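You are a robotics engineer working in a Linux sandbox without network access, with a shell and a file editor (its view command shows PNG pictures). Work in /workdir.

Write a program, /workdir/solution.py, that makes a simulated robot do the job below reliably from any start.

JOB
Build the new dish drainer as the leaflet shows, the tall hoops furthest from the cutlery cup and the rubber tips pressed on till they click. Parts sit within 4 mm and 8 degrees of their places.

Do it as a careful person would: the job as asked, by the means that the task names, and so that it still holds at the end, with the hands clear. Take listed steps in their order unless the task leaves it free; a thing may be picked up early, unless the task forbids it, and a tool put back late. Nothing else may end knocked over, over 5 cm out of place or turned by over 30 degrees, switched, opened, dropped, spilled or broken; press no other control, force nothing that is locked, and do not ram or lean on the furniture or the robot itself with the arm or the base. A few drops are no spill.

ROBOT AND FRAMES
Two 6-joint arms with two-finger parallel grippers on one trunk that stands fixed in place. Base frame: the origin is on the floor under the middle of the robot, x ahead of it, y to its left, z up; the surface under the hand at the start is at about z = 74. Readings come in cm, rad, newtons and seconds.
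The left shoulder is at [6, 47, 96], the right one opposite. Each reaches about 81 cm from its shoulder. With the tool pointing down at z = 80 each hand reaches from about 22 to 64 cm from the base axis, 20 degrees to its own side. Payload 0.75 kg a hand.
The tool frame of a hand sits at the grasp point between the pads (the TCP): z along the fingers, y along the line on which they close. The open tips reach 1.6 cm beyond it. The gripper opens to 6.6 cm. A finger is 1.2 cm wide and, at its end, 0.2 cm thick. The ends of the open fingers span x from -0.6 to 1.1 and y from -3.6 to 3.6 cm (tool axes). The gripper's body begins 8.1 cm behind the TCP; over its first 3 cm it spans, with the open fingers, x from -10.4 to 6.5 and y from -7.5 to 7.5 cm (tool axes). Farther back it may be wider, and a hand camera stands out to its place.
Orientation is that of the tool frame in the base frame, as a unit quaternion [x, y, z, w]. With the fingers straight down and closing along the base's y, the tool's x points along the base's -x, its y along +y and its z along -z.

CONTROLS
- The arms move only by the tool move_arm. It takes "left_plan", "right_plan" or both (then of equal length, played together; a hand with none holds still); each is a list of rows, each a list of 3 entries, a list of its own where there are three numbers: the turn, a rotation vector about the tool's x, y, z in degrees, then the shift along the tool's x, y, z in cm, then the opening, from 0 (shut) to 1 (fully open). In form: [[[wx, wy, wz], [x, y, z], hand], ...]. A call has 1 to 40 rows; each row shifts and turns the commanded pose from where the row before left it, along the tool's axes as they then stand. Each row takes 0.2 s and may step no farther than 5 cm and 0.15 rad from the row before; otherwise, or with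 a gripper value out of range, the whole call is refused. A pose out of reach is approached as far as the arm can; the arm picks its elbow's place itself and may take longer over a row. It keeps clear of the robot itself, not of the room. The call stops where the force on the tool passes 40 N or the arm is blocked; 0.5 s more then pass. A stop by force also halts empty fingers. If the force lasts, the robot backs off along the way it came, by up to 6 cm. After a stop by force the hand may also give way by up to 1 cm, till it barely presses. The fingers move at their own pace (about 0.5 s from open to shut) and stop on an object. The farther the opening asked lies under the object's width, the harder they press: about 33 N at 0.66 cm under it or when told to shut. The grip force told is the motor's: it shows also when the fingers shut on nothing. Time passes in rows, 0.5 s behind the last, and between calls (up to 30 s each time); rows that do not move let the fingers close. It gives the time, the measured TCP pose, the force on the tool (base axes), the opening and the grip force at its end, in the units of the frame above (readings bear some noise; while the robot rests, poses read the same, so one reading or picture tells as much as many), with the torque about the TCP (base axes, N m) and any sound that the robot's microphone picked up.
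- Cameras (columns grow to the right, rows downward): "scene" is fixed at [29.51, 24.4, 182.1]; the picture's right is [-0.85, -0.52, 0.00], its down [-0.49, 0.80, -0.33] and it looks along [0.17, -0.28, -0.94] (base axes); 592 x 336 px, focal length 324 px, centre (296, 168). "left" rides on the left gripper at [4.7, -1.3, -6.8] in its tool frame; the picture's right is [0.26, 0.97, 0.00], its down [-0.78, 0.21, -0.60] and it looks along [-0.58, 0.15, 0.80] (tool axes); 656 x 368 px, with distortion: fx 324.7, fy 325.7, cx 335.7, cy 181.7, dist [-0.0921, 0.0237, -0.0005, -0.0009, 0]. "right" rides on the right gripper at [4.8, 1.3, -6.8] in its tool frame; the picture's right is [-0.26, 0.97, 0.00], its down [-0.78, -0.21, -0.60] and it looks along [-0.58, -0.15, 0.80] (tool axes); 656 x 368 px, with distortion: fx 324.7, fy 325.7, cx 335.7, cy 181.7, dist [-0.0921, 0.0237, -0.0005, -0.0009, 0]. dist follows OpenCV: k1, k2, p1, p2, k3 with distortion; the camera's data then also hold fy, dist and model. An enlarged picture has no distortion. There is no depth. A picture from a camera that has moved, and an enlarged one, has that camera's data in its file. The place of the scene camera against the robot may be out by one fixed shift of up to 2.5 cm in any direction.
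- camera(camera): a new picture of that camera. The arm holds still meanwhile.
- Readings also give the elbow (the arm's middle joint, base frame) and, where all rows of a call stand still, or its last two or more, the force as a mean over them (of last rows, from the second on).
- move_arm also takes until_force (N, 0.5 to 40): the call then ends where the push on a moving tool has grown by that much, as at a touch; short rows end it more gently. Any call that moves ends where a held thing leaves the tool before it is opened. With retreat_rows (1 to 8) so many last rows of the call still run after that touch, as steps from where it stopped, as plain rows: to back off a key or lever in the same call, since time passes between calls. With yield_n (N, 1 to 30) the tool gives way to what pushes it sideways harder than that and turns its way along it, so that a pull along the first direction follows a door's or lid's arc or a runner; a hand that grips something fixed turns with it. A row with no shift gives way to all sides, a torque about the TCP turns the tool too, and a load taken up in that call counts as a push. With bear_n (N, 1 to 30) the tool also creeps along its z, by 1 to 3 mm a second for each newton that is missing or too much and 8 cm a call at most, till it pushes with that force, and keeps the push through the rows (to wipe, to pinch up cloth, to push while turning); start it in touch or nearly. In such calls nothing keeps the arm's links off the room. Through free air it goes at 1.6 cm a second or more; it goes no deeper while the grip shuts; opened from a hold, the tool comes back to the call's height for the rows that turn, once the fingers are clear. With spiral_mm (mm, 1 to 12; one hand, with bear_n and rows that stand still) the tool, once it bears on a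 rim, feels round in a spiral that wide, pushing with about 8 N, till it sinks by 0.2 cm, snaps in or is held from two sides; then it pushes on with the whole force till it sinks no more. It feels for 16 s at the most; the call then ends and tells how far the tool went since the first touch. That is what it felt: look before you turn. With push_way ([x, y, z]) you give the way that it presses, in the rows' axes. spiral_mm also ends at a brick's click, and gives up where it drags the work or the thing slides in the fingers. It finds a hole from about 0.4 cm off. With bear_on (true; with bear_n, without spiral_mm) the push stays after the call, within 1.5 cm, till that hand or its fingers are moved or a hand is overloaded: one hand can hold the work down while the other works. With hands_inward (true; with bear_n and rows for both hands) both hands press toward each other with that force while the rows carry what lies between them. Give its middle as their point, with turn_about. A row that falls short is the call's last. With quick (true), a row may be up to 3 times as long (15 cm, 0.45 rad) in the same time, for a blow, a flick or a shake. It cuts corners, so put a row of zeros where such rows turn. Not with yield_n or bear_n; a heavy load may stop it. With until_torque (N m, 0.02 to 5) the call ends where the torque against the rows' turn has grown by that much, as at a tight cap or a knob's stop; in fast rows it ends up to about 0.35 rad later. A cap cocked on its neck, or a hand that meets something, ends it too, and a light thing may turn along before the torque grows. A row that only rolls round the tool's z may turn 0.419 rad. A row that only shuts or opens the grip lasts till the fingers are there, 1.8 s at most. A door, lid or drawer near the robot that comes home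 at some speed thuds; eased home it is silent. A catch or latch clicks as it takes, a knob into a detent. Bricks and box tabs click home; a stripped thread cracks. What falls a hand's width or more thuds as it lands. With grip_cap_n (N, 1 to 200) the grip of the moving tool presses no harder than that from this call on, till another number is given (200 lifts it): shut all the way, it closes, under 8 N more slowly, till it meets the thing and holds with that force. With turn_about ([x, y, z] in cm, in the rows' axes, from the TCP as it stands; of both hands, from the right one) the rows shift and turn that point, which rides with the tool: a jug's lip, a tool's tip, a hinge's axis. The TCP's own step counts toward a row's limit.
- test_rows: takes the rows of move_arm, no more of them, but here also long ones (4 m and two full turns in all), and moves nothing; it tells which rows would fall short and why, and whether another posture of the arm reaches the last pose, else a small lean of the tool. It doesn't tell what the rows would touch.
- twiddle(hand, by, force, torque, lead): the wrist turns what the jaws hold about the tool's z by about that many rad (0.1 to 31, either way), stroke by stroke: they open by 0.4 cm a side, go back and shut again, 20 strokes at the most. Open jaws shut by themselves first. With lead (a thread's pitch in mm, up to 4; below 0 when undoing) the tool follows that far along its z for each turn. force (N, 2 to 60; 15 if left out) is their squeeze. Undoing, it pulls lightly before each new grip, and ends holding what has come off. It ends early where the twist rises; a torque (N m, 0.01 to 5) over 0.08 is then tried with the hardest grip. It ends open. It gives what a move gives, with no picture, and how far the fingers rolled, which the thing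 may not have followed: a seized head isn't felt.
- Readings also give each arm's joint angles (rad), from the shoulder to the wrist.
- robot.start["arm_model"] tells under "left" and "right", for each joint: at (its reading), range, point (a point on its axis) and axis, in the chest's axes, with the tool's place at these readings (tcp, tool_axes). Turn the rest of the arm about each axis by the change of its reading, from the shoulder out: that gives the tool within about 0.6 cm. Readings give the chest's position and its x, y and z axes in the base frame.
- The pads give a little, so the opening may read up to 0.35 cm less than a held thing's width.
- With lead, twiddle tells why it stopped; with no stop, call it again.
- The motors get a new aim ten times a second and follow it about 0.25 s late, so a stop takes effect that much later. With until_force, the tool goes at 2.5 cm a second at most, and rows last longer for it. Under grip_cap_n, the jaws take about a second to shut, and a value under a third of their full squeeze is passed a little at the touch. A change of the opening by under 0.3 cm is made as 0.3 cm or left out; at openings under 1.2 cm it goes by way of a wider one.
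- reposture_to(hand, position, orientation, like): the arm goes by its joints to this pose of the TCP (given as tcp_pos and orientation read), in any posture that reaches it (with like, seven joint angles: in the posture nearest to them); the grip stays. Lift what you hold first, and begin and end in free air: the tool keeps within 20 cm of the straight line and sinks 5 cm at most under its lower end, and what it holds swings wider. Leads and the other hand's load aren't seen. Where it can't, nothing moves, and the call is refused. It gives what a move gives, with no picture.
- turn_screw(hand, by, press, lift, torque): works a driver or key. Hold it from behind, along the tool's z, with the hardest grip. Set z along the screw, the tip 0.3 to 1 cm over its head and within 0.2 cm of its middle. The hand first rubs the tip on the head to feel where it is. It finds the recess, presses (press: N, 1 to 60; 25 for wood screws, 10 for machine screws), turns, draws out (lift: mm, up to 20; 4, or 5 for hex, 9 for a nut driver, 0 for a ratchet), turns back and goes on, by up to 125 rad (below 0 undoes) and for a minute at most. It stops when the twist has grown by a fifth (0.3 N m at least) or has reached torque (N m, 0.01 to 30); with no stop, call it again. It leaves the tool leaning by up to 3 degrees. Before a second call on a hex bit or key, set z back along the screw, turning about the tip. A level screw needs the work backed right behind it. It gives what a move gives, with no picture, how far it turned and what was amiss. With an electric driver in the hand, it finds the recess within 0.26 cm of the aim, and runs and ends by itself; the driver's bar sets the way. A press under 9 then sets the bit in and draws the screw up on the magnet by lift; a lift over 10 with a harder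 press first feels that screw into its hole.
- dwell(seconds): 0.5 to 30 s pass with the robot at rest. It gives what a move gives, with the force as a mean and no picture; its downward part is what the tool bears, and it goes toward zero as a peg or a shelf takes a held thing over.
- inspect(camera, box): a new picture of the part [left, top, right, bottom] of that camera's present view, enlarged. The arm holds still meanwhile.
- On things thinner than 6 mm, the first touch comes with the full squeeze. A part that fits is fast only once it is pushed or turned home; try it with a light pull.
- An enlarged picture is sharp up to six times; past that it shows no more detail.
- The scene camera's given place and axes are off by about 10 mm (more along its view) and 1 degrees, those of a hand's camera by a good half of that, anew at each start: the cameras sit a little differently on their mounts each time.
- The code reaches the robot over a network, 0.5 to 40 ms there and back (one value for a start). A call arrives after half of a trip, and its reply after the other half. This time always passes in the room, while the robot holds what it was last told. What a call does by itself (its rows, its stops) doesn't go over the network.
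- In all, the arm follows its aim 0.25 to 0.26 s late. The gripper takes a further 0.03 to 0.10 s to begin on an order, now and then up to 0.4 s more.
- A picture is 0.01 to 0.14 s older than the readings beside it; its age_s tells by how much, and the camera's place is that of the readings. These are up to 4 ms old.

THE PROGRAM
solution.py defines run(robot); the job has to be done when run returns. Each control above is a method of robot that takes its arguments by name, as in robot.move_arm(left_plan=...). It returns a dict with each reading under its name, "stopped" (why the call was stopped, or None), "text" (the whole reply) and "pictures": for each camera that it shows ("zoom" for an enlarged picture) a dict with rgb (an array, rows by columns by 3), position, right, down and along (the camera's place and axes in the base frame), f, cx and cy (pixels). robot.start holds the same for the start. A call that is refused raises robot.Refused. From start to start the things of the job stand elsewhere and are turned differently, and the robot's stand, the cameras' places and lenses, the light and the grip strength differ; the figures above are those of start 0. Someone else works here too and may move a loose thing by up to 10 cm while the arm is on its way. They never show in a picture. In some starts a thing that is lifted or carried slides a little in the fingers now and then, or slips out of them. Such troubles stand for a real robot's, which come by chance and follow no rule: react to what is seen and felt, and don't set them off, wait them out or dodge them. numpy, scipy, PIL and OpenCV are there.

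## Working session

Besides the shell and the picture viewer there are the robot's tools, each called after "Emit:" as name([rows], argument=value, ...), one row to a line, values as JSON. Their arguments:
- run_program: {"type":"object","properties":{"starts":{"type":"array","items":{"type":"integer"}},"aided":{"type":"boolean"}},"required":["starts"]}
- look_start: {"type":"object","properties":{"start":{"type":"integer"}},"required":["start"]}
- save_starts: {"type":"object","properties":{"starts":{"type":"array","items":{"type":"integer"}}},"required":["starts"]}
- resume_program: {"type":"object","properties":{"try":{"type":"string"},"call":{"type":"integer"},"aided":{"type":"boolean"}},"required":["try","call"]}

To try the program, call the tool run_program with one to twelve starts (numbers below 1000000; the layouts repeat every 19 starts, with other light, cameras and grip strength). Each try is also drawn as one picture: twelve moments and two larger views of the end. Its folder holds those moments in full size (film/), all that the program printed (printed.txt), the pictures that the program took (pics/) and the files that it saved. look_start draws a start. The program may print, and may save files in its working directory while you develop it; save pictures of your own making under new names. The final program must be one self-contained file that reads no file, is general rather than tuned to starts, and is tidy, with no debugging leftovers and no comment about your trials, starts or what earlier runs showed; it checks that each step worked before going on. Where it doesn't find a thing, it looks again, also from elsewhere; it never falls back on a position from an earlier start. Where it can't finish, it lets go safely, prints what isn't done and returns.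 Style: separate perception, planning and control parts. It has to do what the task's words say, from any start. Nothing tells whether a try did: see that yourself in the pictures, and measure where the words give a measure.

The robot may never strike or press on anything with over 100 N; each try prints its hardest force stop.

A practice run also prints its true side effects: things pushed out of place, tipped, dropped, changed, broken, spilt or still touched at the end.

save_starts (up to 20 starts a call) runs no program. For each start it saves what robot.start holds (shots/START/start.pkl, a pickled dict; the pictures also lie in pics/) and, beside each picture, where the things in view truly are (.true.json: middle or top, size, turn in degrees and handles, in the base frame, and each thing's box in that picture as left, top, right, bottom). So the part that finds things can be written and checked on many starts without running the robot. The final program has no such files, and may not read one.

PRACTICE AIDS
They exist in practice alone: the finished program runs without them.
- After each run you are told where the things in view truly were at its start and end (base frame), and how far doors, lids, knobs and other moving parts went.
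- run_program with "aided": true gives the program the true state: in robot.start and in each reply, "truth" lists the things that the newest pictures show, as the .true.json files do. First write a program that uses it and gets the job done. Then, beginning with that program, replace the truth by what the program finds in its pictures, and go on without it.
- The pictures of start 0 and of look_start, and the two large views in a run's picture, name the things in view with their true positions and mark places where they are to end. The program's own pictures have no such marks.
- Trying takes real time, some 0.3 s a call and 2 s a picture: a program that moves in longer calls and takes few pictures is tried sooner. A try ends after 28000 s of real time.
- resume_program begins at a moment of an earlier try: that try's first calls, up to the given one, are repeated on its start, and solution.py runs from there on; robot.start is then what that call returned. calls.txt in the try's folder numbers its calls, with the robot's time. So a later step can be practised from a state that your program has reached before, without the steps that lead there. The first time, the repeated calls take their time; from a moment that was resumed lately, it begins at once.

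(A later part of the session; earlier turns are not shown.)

```bash
cd /workdir; ls; wc -l src/*.py; nproc; free -m
```

```text
__pycache__
build.py
dev
lg.py
ln.sh
mk.sh
mont.py
pics
runs
sh.py
shots
solution.py
src
start0
tile.py
view
    34 src/00_head.py
    98 src/10_geometry.py
    81 src/15_body.py
    78 src/20_kit.py
    40 src/25_robot_shape.py
    91 src/30_kinematics.py
   127 src/40_view.py
   211 src/42_calib.py
   170 src/44_fit.py
   112 src/46_search.py
   140 src/50_world.py
    58 src/52_sights.py
   137 src/54_grasps.py
   139 src/56_plan.py
   138 src/70_arm.py
    54 src/72_mover.py
   176 src/74_inspector.py
   188 src/76_handler.py
   200 src/90_job.py
  2272 total
2
               total        used        free      shared  buff/cache   available
Mem:            3984         307        3424          13         482        3677
Swap:              0           0           0
```

```bash
cd /workdir; wc -c src/*.py; cat src/00_head.py src/10_geometry.py src/15_body.py src/20_kit.py
```

```text
   847 src/00_head.py
  2817 src/10_geometry.py
  4263 src/15_body.py
  4603 src/20_kit.py
  1900 src/25_robot_shape.py
  5202 src/30_kinematics.py
  6155 src/40_view.py
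 10417 src/42_calib.py
  9850 src/44_fit.py
  7003 src/46_search.py
  7183 src/50_world.py
  3727 src/52_sights.py
  7560 src/54_grasps.py
  8876 src/56_plan.py
  6406 src/70_arm.py
  2628 src/72_mover.py
  9139 src/74_inspector.py
  9303 src/76_handler.py
  9614 src/90_job.py
117493 total
"""Builds the dish drainer with two arms, in the order of its leaflet.

Lengths are in cm and angles in rad; poses are 4 x 4 matrices in the base frame.
"""
import collections
import contextlib
import copy
import functools
import itertools

import cv2
import numpy as np
from scipy import ndimage
from scipy.optimize import least_squares
from scipy.spatial import ConvexHull, cKDTree
from scipy.spatial.transform import Rotation

HANDS = ("left", "right")
OTHER = {"left": "right", "right": "left"}
SIDE = {"left": -1, "right": 1}
X, Y, Z = np.eye(3)
FULL_OPENING = 6.6


class Trouble(Exception):
    """A step did not come out as it should."""


class Lost(Trouble):
    """A part is not where it was thought to be."""

    def __init__(self, part):
        super().__init__(f"the {part.kind.name} is not where it was")
        self.part = part
# ======================================================================================
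# Geometry
# ======================================================================================
def pose(rotation=None, position=None):
    result = np.eye(4)
    if rotation is not None:
        result[:3, :3] = rotation
    if position is not None:
        result[:3, 3] = position
    return result


def inverse(frame):
    return pose(frame[:3, :3].T, -frame[:3, :3].T @ frame[:3, 3])


def apply(frame, points):
    return np.asarray(points, float) @ frame[:3, :3].T + frame[:3, 3]


def shifted(frame, shift):
    return pose(frame[:3, :3], frame[:3, 3] + shift)


def backed(tool, distance):
    return shifted(tool, -distance * tool[:3, 2])


def rotation(vector):
    return cv2.Rodrigues(np.asarray(vector, float))[0]


def rotation_vector(matrix):
    return Rotation.from_matrix(matrix).as_rotvec()


def rot_x(angle):
    c, s = np.cos(angle), np.sin(angle)
    return np.array([[1.0, 0, 0], [0, c, -s], [0, s, c]])


def rot_y(angle):
    c, s = np.cos(angle), np.sin(angle)
    return np.array([[c, 0, s], [0, 1.0, 0], [-s, 0, c]])


def rot_z(angle):
    c, s = np.cos(angle), np.sin(angle)
    return np.array([[c, -s, 0], [s, c, 0], [0, 0, 1.0]])


def unit(vector):
    vector = np.asarray(vector, float)
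    return vector / np.maximum(np.linalg.norm(vector, axis=-1, keepdims=True), 1e-12)


def cross(a, b):
    return np.array([a[1] * b[2] - a[2] * b[1], a[2] * b[0] - a[0] * b[2], a[0] * b[1] - a[1] * b[0]])


def axes(z_axis, y_axis):
    """The rotation with this z axis and a y axis as near to the given one as can be."""
    z_axis = unit(z_axis)
    y_axis = unit(y_axis - z_axis * np.dot(y_axis, z_axis))
    return np.column_stack([cross(y_axis, z_axis), y_axis, z_axis])


def nudged(frame, step):
    """The frame turned by step[:3] and shifted by step[3:6], both in its own axes."""
    return frame @ pose(rotation(step[:3]), step[3:6])


def between(start, end, share):
    turn = rotation_vector(start[:3, :3].T @ end[:3, :3])
    return pose(start[:3, :3] @ rotation(turn * share), start[:3, 3] + (end[:3, 3] - start[:3, 3]) * share)


def gap(a, b):
    """Distance and angle between two poses."""
    cosine = (np.trace(a[:3, :3].T @ b[:3, :3]) - 1) / 2
    return np.linalg.norm(a[:3, 3] - b[:3, 3]), np.arccos(np.clip(cosine, -1, 1))


def heading(frame):
    return np.arctan2(frame[1, 0], frame[0, 0])


def lean(frame):
    return np.arccos(np.clip(frame[2, 2], -1, 1))


def wrapped(angle, period=2 * np.pi):
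    return (angle + period / 2) % period - period / 2


def bearing(azimuth, tilt):
    """The direction that leans by tilt from straight down toward this azimuth."""
    return np.array([np.cos(azimuth) * np.sin(tilt), np.sin(azimuth) * np.sin(tilt), -np.cos(tilt)])
def block(low, high):
    return np.array(list(itertools.product(*zip(low, high))), float)


def lathe(profile, sides=24):
    """The corners of a round piece about z with these (radius, height) pairs."""
    angles = np.arange(sides) * 2 * np.pi / sides
    return np.array([[r * np.cos(a), r * np.sin(a), z] for r, z in profile for a in angles])


def rod(start, end, radius, sides=12):
    along = np.subtract(end, start)
    return apply(pose(axes(along, Y), start), lathe([(radius, 0), (radius, np.linalg.norm(along))], sides))


def tub(levels, corner):
    """The corners of a piece with round upright edges and these (length, width, height) levels."""
    ring = lathe([(corner, 0)], 16) @ rot_z(np.pi / 16).T
    return np.vstack([ring + np.sign(ring) * [length / 2 - corner, width / 2 - corner, 0] + [0, 0, z]
                      for length, width, z in levels])


class Body:
    """A rigid thing made of convex pieces, each given by its material and its corners.

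    Its marks are the points by which its pose is judged: the corners of its box, or the ends of its axis.
    """

    def __init__(self, pieces, spacing=0.4, hollow=False, turned=False):
        self.materials = [material for material, _ in pieces]
        self.pieces = [corners for _, corners in pieces]
        self.corners = np.vstack(self.pieces)
        ends = np.cumsum([len(corners) for corners in self.pieces])
        self.spans = [slice(end - len(corners), end) for end, corners in zip(ends, self.pieces)]
        self.low, self.high = self.corners.min(axis=0), self.corners.max(axis=0)
        self.middle, self.box = (self.low + self.high) / 2, block(self.low, self.high)
        self.marks = self.box * Z if turned else self.box
        self.feet, self.size = self.marks[::2], np.linalg.norm(self.high - self.low)
        self.spacing, self.hollow = spacing, hollow

    def faces(self):
        """The planes of all pieces, and the index at which each piece's planes begin."""
        planes = [np.unique(ConvexHull(corners).equations.round(4), axis=0) for corners in self.pieces]
        return np.vstack(planes), np.cumsum([0] + [len(group) for group in planes[:-1]])

    def cloud(self):
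        """Points spread over the surface."""
        points = []
        for corners in self.pieces:
            hull = ConvexHull(corners)
            for (a, b, c), plane in zip(corners[hull.simplices], hull.equations):
                if not (self.hollow and plane[2] > 0.9):
                    count = int(max(np.linalg.norm([b - a, c - a, c - b], axis=1)) / self.spacing * 1.5) + 1
                    i, j = np.nonzero(np.add.outer(np.arange(count + 1), np.arange(count + 1)) <= count)
                    points.append(a + np.outer(i / count, b - a) + np.outer(j / count, c - a))
        points = np.vstack(points)
        return points[np.unique(np.floor(points / self.spacing), axis=0, return_index=True)[1]]

    def core(self):
        """For each material, some points spread through the inside."""
        points = np.random.default_rng(0).uniform(self.low, self.high, (12000, 3))
        planes, firsts = self.faces
        depths = np.maximum.reduceat(planes[:, :3] @ points.T + planes[:, 3:], firsts)
        inside = depths.min(axis=0) < -0.12
        points, materials = points[inside], np.array(self.materials)[depths.argmin(axis=0)[inside]]
        chosen = np.sort(np.unique(np.floor((points - self.low) / 0.9), axis=0, return_index=True)[1])[:48]
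        return {material: points[chosen][materials[chosen] == material] for material in set(materials[chosen])}

    def distances(self, points):
        """A lower bound of each point's distance from the body; below zero inside it."""
        planes, firsts = self.faces
        return np.maximum.reduceat(planes[:, :3] @ points.T + planes[:, 3:], firsts).min(axis=0)

    def clearance(self, frame, points, enough):
        """How far these points stay from the body at this pose, up to enough."""
        local = (points - frame[:3, 3]) @ frame[:3, :3]
        local = local[np.all(abs(local - self.middle) < self.high - self.middle + enough, axis=1)]
        return self.distances(local).min(initial=enough)
# ======================================================================================
# The kit. The deck's x runs along it toward the cup; each part has its origin at its foot.
# ======================================================================================
TABLE_Z = 74.0
TRAY_FLOOR, DECK_FLOOR = 0.4, 1.4
HOOP_PITCH, HOOP_SPAN, HANDLE_SPAN = 2.6, 9.0, 11.0
SOCKETS = np.array(
    [[-12.5 + HOOP_PITCH * i, -4.0 + s * HOOP_SPAN / 2, 2.9, 0.335, 0.7] for i in range(8) for s in (-1, 1)]
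    + [[16.0 * end, s * HANDLE_SPAN / 2, 2.9, 0.335, 0.7] for end in (-1, 1) for s in (-1, 1)]
    + [[-10.98 + 7.495 * i, 8.18, 3.0, 0.75, 1.1] for i in range(3)])


def arch(span, height, corner):
    """The pieces of a wire bent into two legs and a bar."""
    side = [[span / 2, 0, 0]] + [[span / 2 - corner * (1 - np.cos(a)), 0, height - corner * (1 - np.sin(a))]
                                 for a in np.linspace(0, np.pi / 2, 5)]
    line = np.array(side + [[-x, y, z] for x, y, z in side[::-1]])
    return [("black", rod(a, b, 0.275)) for a, b in zip(line, line[1:])]


# Turns: how many turns about its upright axis leave a part alike. Depth: how far it goes into its place.
# Stands: whether it may be set down on the table.
Kind = collections.namedtuple("Kind", "name turns depth stands body")
HANDLE = Kind("handle", 2, 1.6, False,
              Body(arch(HANDLE_SPAN, 5.15, 1.0) + [("beech", rod([-4.17, 0, 5.15], [4.17, 0, 5.15], 0.8, 24))]))
TALL_HOOP = Kind("tall hoop", 2, 1.6, False, Body(arch(HOOP_SPAN, 9.5, 2.0)))
LOW_HOOP = Kind("low hoop", 2, 1.6, False, Body(arch(HOOP_SPAN, 6.0, 2.0)))
POST = Kind("post", 24, 1.6, False, Body(
    [("beech", lathe([(0.68, 0), (0.68, 11.0)])), ("beech", lathe([(0.43, 11.0), (0.43, 12.05)]))], turned=True))
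TIP = Kind("tip", 24, 1.1, True, Body([("teal", lathe([(0.93, 0), (0.93, 1.62), (0.62, 2.0)]))], turned=True))
DISH = Kind("sponge dish", 2, 0.9, True, Body([("black", tub([(6.95, 5.5, 0), (7.0, 5.6, 2.52)], 0.62))], hollow=True))
CUP = Kind("cup", 2, 1.2, True, Body([("black", tub([(10.95, 5.5, 0), (11.0, 5.6, 7.85)], 0.62))], hollow=True))
DIVIDER = Kind("divider", 2, 7.6, False, Body([("teal", np.vstack(
    [block((-x, -0.18, z), (x, 0.18, z)) for x, z in [(2.4, 0), (2.4, 7.65), (1.54, 9.62), (1.25, 9.82)]]))]))
CUP_SEAT, DISH_SEAT = (11.03, -4.5), (11.03, 6.8)
# The near wall of the cup's frame, by which the deck can be taken.
LEDGE = Kind("deck", 2, 0.0, False, Body([("deck", block((-2.8, -0.16, 0), (2.8, 0.16, 1.2)))]))
LEDGE_PLACE = pose(None, [CUP_SEAT[0], CUP_SEAT[1] - 5.71, DECK_FLOOR])


def frame_walls(seat, length, top):
    half = np.array([3.18, length / 2])
    return [("deck", block((*(seat + low), DECK_FLOOR), (*(seat + high), top)))
            for side in (-1, 1) for way in np.eye(2)
            for low, high in [(-half * (1 - way) + side * way * (half - 0.33), half * (1 - way) + side * way * half)]]


DECK = Body([("deck", lathe([(r, DECK_FLOOR), (r, 3.0)], 12) + [u, v, 0]) for u, v, _, _, r in SOCKETS]
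            + frame_walls(CUP_SEAT, 11.75, 2.6) + frame_walls(DISH_SEAT, 7.7, 2.25))
HOLES = Body([("hole", lathe([(r, z)]) + [u, v, 0]) for u, v, z, r, _ in SOCKETS])
DECK_PLATE = Body([("deck", block((-17.5, -12, 0), (17.5, 12, DECK_FLOOR)))])
LEAFLET = Body([("deck", np.vstack([block((-27, 14, 0), (27, 45, 0)), block((-27, 24, 32), (27, 45, 32))]))])

# Where the trays are looked for first: their middles against the deck, and what they should hold.
TRAYS = [((-34, -2.5), [HANDLE, TALL_HOOP, LOW_HOOP]), ((31, -2), [CUP, DISH, DIVIDER, POST, TIP])]


def holder_height(kind):
    """How much of a part's foot is hidden by what keeps it upright on its tray."""
    return 0.0 if kind.stands else 1.7


class Seat:
    """The place of one part, on the deck or on the part in another seat."""

    def __init__(self, kind, position, turn=np.pi / 2, base=None):
        self.kind, self.base, self.relative = kind, base, pose(rot_z(turn), position)
        self.part = None


def leaflet_steps():
    """All seats, in the order in which they are filled."""
    handles = [Seat(HANDLE, [u, 0, DECK_FLOOR]) for u in SOCKETS[16:20:2, 0]]
    hoops = [Seat(TALL_HOOP if k < 4 else LOW_HOOP, [u, -4.0, DECK_FLOOR]) for k, u in enumerate(SOCKETS[:16:2, 0])]
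    posts = [Seat(POST, [u, v, DECK_FLOOR]) for u, v in SOCKETS[[21, 20, 22], :2]]
    tips = [Seat(TIP, [0, 0, 11.0], base=post) for post in posts]
    dish, cup = Seat(DISH, [*DISH_SEAT, DECK_FLOOR]), Seat(CUP, [*CUP_SEAT, DECK_FLOOR])
    return [*handles, *hoops, *posts, *tips, dish, cup, Seat(DIVIDER, [0, 0, 0.3], base=cup)]
```

```bash
cd /workdir; cat src/25_robot_shape.py src/30_kinematics.py src/40_view.py
```

```text
# ======================================================================================
# The robot's own shape
# ======================================================================================
# A finger's cross-sections: tool z, from x, to x, inner and outer face beyond the half opening.
FINGER = [(1.75, -0.45, 0.85, 0.0, 0.22), (-4.8, -3.15, 2.2, 0.55, 2.9), (-7.2, -2.4, 2.0, 0.6, 2.9)]
LINKS = [Body([("robot", block((-8, -4, -4), (4, 4, 33)))], 2.0),
         Body([("robot", block((-3, -4, -3), (3, 4, 32.5)))], 2.0),
         Body([("robot", block((-3, -3.5, -2.5), (4.5, 3.5, 7)))], 1.5)]


@functools.cache
def palm_body(hand):
    side = SIDE[hand]
    blocks = [((-3.1, -7.6, -9.8), (1.9, 7.6, -7.1)), ((-4.1, -2.4, -13.8), (3.0, 2.4, -8.4)),
              ((-12.5, -2.8, -14.5), (-4.0, 2.8, -9.3)), ((1.8, -0.2 * side, -9.4), (6.5, 2.8 * side, -6.8))]
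    return Body([("robot", block(*corners)) for corners in blocks], 1.0)


@functools.cache
def _finger_body(tenths):
    pieces = []
    for side in (-1, 1):
        rings = [block((x0, side * (tenths / 20 + inner), z), (x1, side * (tenths / 20 + outer), z))
                 for z, x0, x1, inner, outer in FINGER]
        pieces += [np.vstack(rings), np.vstack([rings[1], block((1.5, rings[1][0, 1], -5.6), (2.7, rings[1][2, 1], -3.4))])]
    return Body([("robot", corners) for corners in pieces], 0.5)


def finger_body(opening):
    return _finger_body(int(round(opening * 10)))


PLATFORM = Body([("robot", block((-25, -60, 60), (18, 60, 83.3)))]
                + [("robot", block((-4, y - 7, 83), (13, y + 7, 101))) for y in (-47, 47)])


def arm_things(hand, chain, q, opening):
    """The (body, pose) pairs of an arm at these readings, from the upper arm to the fingers."""
    tool = chain.tool(q)
    return [*zip(LINKS, chain.frames(q + chain.error[:6])), (palm_body(hand), tool), (finger_body(opening), tool)]
# ======================================================================================
# Kinematics
# ======================================================================================
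class Chain:
    """One arm's six joints: as the motors read them, and as they truly stand."""

    # How far the true arm may differ from the told one: joint offsets, shift and tilt of the base,
    # lengths of the upper arm and the forearm, and sag of four joints.
    SPREAD = np.r_[np.radians([2.0, 0.5, 0.5, 5.0, 1.5, 5.0]), [0.2] * 3, [0.005] * 2, [0.1] * 2, [0.005] * 4]

    def __init__(self, hand, start):
        model = start["arm_model"][hand]
        used = [0, 1, 3, 4, 5, 6]
        points = np.array(model["point"])
        upper = points[3] - points[1]
        self.side = SIDE[hand]
        self.shoulder = np.round(np.array(start["chest position"]) + points[1], 1)
        self.upper = np.linalg.norm(upper)
        self.crank = np.arctan2(np.hypot(*upper[:2]), upper[2]) - model["at"][1]
        self.fore = round(np.linalg.norm(points[5] - points[3]), 1)
        self.hand = round(np.linalg.norm(model["tcp"] - points[5]), 1)
        self.limits = np.array(model["range"])[used]
        self.limits[[2, 4], 0] = self.crank + 0.2, 0.2
        self.error = np.zeros(len(self.SPREAD))

    def frames(self, q, longer=(0.0, 0.0)):
        """Upper arm, forearm, wrist and tool frames at these angles; each has its z along the link."""
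        s = self.side
        base = rot_z(s * q[0])
        upper = base @ rot_y(q[1] + self.crank)
        fore = base @ rot_y(q[1] + q[2])
        rolled = fore @ rot_z(s * q[3])
        wrist = rolled @ rot_y(q[4])
        elbow_at = self.shoulder + upper[:, 2] * (self.upper + longer[0])
        wrist_at = elbow_at + fore[:, 2] * (self.fore + longer[1])
        return (pose(upper, self.shoulder), pose(rolled, elbow_at), pose(wrist, wrist_at),
                pose(wrist @ rot_z(s * q[5]), wrist_at + wrist[:, 2] * self.hand))

    def forward(self, q):
        return self.frames(q)[3]

    def solve(self, tools):
        """The elbow-up angles that give these tool poses; a pose that is too far gets a stretched arm."""
        wrist = tools[..., :3, 3] - self.hand * tools[..., :3, 2] - self.shoulder
        reach, height = np.hypot(wrist[..., 0], wrist[..., 1]), wrist[..., 2]
        bend = np.arccos(np.clip((reach ** 2 + height ** 2 - self.upper ** 2 - self.fore ** 2)
                                 / (2 * self.upper * self.fore), -1, 1))
        rise = np.arctan2(reach, height) - np.arctan2(self.fore * np.sin(bend), self.upper + self.fore * np.cos(bend))
        azimuth = np.arctan2(wrist[..., 1], wrist[..., 0])
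        forearm = Rotation.from_euler("ZY", np.c_[np.ravel(azimuth), np.ravel(rise + bend)]).as_matrix()
        m = forearm.reshape(azimuth.shape + (3, 3)).swapaxes(-1, -2) @ tools[..., :3, :3]
        return np.stack([self.side * azimuth, rise - self.crank, bend + self.crank,
                         self.side * np.arctan2(m[..., 1, 2], m[..., 0, 2]), np.arccos(np.clip(m[..., 2, 2], -1, 1)),
                         self.side * np.arctan2(m[..., 2, 1], -m[..., 2, 0])], axis=-1)

    def jacobian(self, q):
        """Shift (rows 0 to 2) and turn (rows 3 to 5) of the tool for each joint, in base axes."""
        upper, fore, wrist, tool = self.frames(q)
        joints = [(self.side * Z, upper), (upper[:3, 1], upper), (upper[:3, 1], fore),
                  (self.side * fore[:3, 2], wrist), (wrist[:3, 1], wrist), (self.side * wrist[:3, 2], wrist)]
        return np.array([np.r_[cross(axis, tool[:3, 3] - at[:3, 3]), axis] for axis, at in joints]).T

    def room(self, q):
        """How far these readings stay from the joints' stops and from stretched postures."""
        return np.minimum(q - self.limits[:, 0], self.limits[:, 1] - q).min(axis=-1)

    def load(self, q):
        """How the arm's weight bears on each joint; about 1 with the links beyond it level."""
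        s, c = np.sin(q[1] + q[2]), np.cos(q[1] + q[2])
        hand = np.sin(q[4]) * np.cos(q[3]) * c + np.cos(q[4]) * s
        return np.array([0, np.sin(q[1] + self.crank) + 0.7 * s + 0.15 * hand, s + 0.2 * hand,
                         -np.sin(q[4]) * np.sin(q[3]) * s, np.cos(q[4]) * np.cos(q[3]) * s + np.sin(q[4]) * c, 0])

    def tool(self, q):
        """The true tool pose at these readings."""
        error = self.error
        tool = self.frames(q + error[:6] + np.r_[0, error[13:], 0] * self.load(q), error[11:13])[3]
        tilt = rot_x(error[9]) @ rot_y(error[10])
        return pose(tilt @ tool[:3, :3], tilt @ (tool[:3, 3] - self.shoulder) + self.shoulder + error[6:9])

    def reach(self, tools):
        """Readings at which the tool has these poses to a few millimetres, wherever they leave room."""
        return wrapped(self.solve(tools) - self.error[:6])

    def exact(self, tool, q):
        """The readings near q at which the tool truly has this pose."""
        for _ in range(3):
            at = self.tool(q)
            miss = np.r_[tool[:3, 3] - at[:3, 3], rotation_vector(tool[:3, :3] @ at[:3, :3].T)]
            q = q + np.linalg.solve(self.jacobian(q + self.error[:6]), miss)
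        return q
# ======================================================================================
# Perception: pictures and cameras
# ======================================================================================
# For each material: the mix of the colours' logarithms in which it stands out from what lies around it.
TONES = {"black": (-0.5, -0.5, -0.5), "beech": (2.4, 0.0, -3.0), "teal": (-2.0, 2.0, 0.0), "hole": (-0.8, -0.8, -0.8)}
MATERIALS = [*TONES, "deck", "robot"]
# The share of each material's outline that can be expected to show; beech is much like the table.
SHOWING = np.array([1.0, 0.55, 1.0, 1.0])


class View:
    """A picture with its lens, and the joint readings of the hand that took it."""

    def __init__(self, picture, hand, q):
        self.hand, self.q = hand, q
        self.rgb = np.asarray(picture["rgb"])
        self.gray = self.rgb.astype(np.float32).mean(axis=2)
        self.size = np.array(self.gray.shape[::-1])
        self.focal = np.array([picture["f"], picture.get("fy") or picture["f"]], float)
        self.centre = np.array([picture["cx"], picture["cy"]]) - 0.5
        self.dist = None if picture.get("dist") is None else np.array(picture["dist"], float)
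        self.pose, self.blockers, self.cover = None, [], None
        self.tones = {}

    def tone(self, material):
        if material not in self.tones:
            colours = np.log(cv2.GaussianBlur(self.rgb.astype(np.float32), (0, 0), 0.7) + 12)
            self.tones[material] = colours @ np.float32(TONES[material])
        return self.tones[material]

    def project(self, points, camera=None):
        """Pixels of these points; those beside or behind the camera land far outside."""
        camera = self.pose if camera is None else camera
        local = (np.asarray(points, float) - camera[:3, 3]) @ camera[:3, :3]
        depth = np.maximum(local[..., 2], 1e-3)
        x, y = local[..., 0] / depth, local[..., 1] / depth
        if self.dist is not None:
            k1, k2, p1, p2, _ = self.dist
            r = np.minimum(x * x + y * y, 3.0)
            scale = 1 + k1 * r + k2 * r * r
            x, y = (x * (scale + 2 * p1 * np.clip(y, -2, 2)) + p2 * (r + 2 * np.minimum(x * x, 3)),
                    y * (scale + 2 * p2 * np.clip(x, -2, 2)) + p1 * (r + 2 * np.minimum(y * y, 3)))
        return np.clip(np.stack([x, y], axis=-1) * self.focal + self.centre, -9999, 9999)

    def depth(self, points):
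        return (points - self.pose[:3, 3]) @ self.pose[:3, 2]

    def inside(self, pixels, border=0.0):
        return np.all((pixels >= border) & (pixels <= self.size - 1 - border), axis=-1)


def sample(image, pixels):
    """The image's values at these pixels."""
    flat = pixels.reshape(-1, 2).astype(np.float32)
    padded = np.zeros((-(-max(len(flat), 1) // 1024) * 1024, 2), np.float32)
    padded[:len(flat)] = flat
    values = cv2.remap(image, padded.reshape(-1, 1024, 2), None, cv2.INTER_LINEAR, borderMode=cv2.BORDER_REPLICATE)
    return values.reshape((-1,) + image.shape[2:])[:len(flat)].reshape(pixels.shape[:-1] + image.shape[2:])


def camera_pose(picture):
    u, _, v = np.linalg.svd(np.column_stack([picture["right"], picture["down"], picture["along"]]))
    return pose(u @ v, picture["position"])


def tool_reading(reply, hand):
    return pose(Rotation.from_quat(reply[hand + "_orientation"]).as_matrix(), reply[hand + "_tcp_pos"])


def joint_reading(reply, hand, chain):
    """The joint angles, sharpened by the finer reading of the tool's pose."""
    q = np.delete(reply[hand + "_joint angles"], 2)
    told, at = tool_reading(reply, hand), chain.forward(q)
    miss = np.r_[told[:3, 3] - at[:3, 3], rotation_vector(told[:3, :3] @ at[:3, :3].T)]
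    weight = np.array([1 / 0.012] * 3 + [1 / 0.0008] * 3)
    rows = np.vstack([chain.jacobian(q) * weight[:, None], np.eye(6) / 0.0007])
    return q + np.linalg.lstsq(rows, np.r_[miss * weight, np.zeros(6)], rcond=None)[0]


class HandCamera:
    """Takes the pictures of one hand's camera and knows how it sits on the tool."""

    def __init__(self, robot, hand, chain):
        self.robot, self.hand, self.chain = robot, hand, chain
        picture = robot.start["pictures"][hand]
        q = joint_reading(robot.start, hand, chain)
        self.told_mount = inverse(chain.forward(q)) @ camera_pose(picture)
        self.error = np.zeros(6)
        self.lens = View(picture, hand, q)

    @property
    def mount(self):
        return nudged(self.told_mount, self.error)

    def place(self, view):
        view.pose = self.chain.tool(view.q) @ self.mount
        return view

    def _view(self, picture):
        q = self.chain.solve(camera_pose(picture) @ inverse(self.told_mount))
        return self.place(View(picture, self.hand, q))

    def preview(self, q):
        """A view without a picture of its own, as from readings q."""
        view = copy.copy(self.lens)
        view.q = q
        return self.place(view)

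    def whole(self):
        return self._view(self.robot.camera(camera=self.hand)["pictures"][self.hand])

    def zoom(self, points, q, margin=8.0):
        """An enlarged picture that takes in these points, with the arm at readings q."""
        size = self.lens.size
        pixels = np.clip(self.lens.project(points, self.chain.tool(q) @ self.mount), 0, size)
        low, high = pixels.min(axis=0) - margin, pixels.max(axis=0) + margin
        span = size * np.clip(np.max((high - low) / size), 1 / 6, 1)
        corner = np.clip((low + high - span) / 2, 0, size - span)
        box = [int(round(value)) for value in np.r_[corner, corner + span]]
        return self._view(self.robot.inspect(camera=self.hand, box=box)["pictures"]["zoom"])

    def aimed(self, target, distance, direction, up, pixel=(330, 80)):
        """The tool pose from which target shows at this pixel, seen along direction, the camera on its up side."""
        mount = self.mount
        ray = mount[:3, :3] @ unit(np.r_[(pixel - self.lens.centre) / self.lens.focal, 1])
        turn = axes(direction, cross(direction, up)) @ axes(ray, cross(ray, X)).T
        return pose(turn, target - distance * unit(direction) - turn @ mount[:3, 3])
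```

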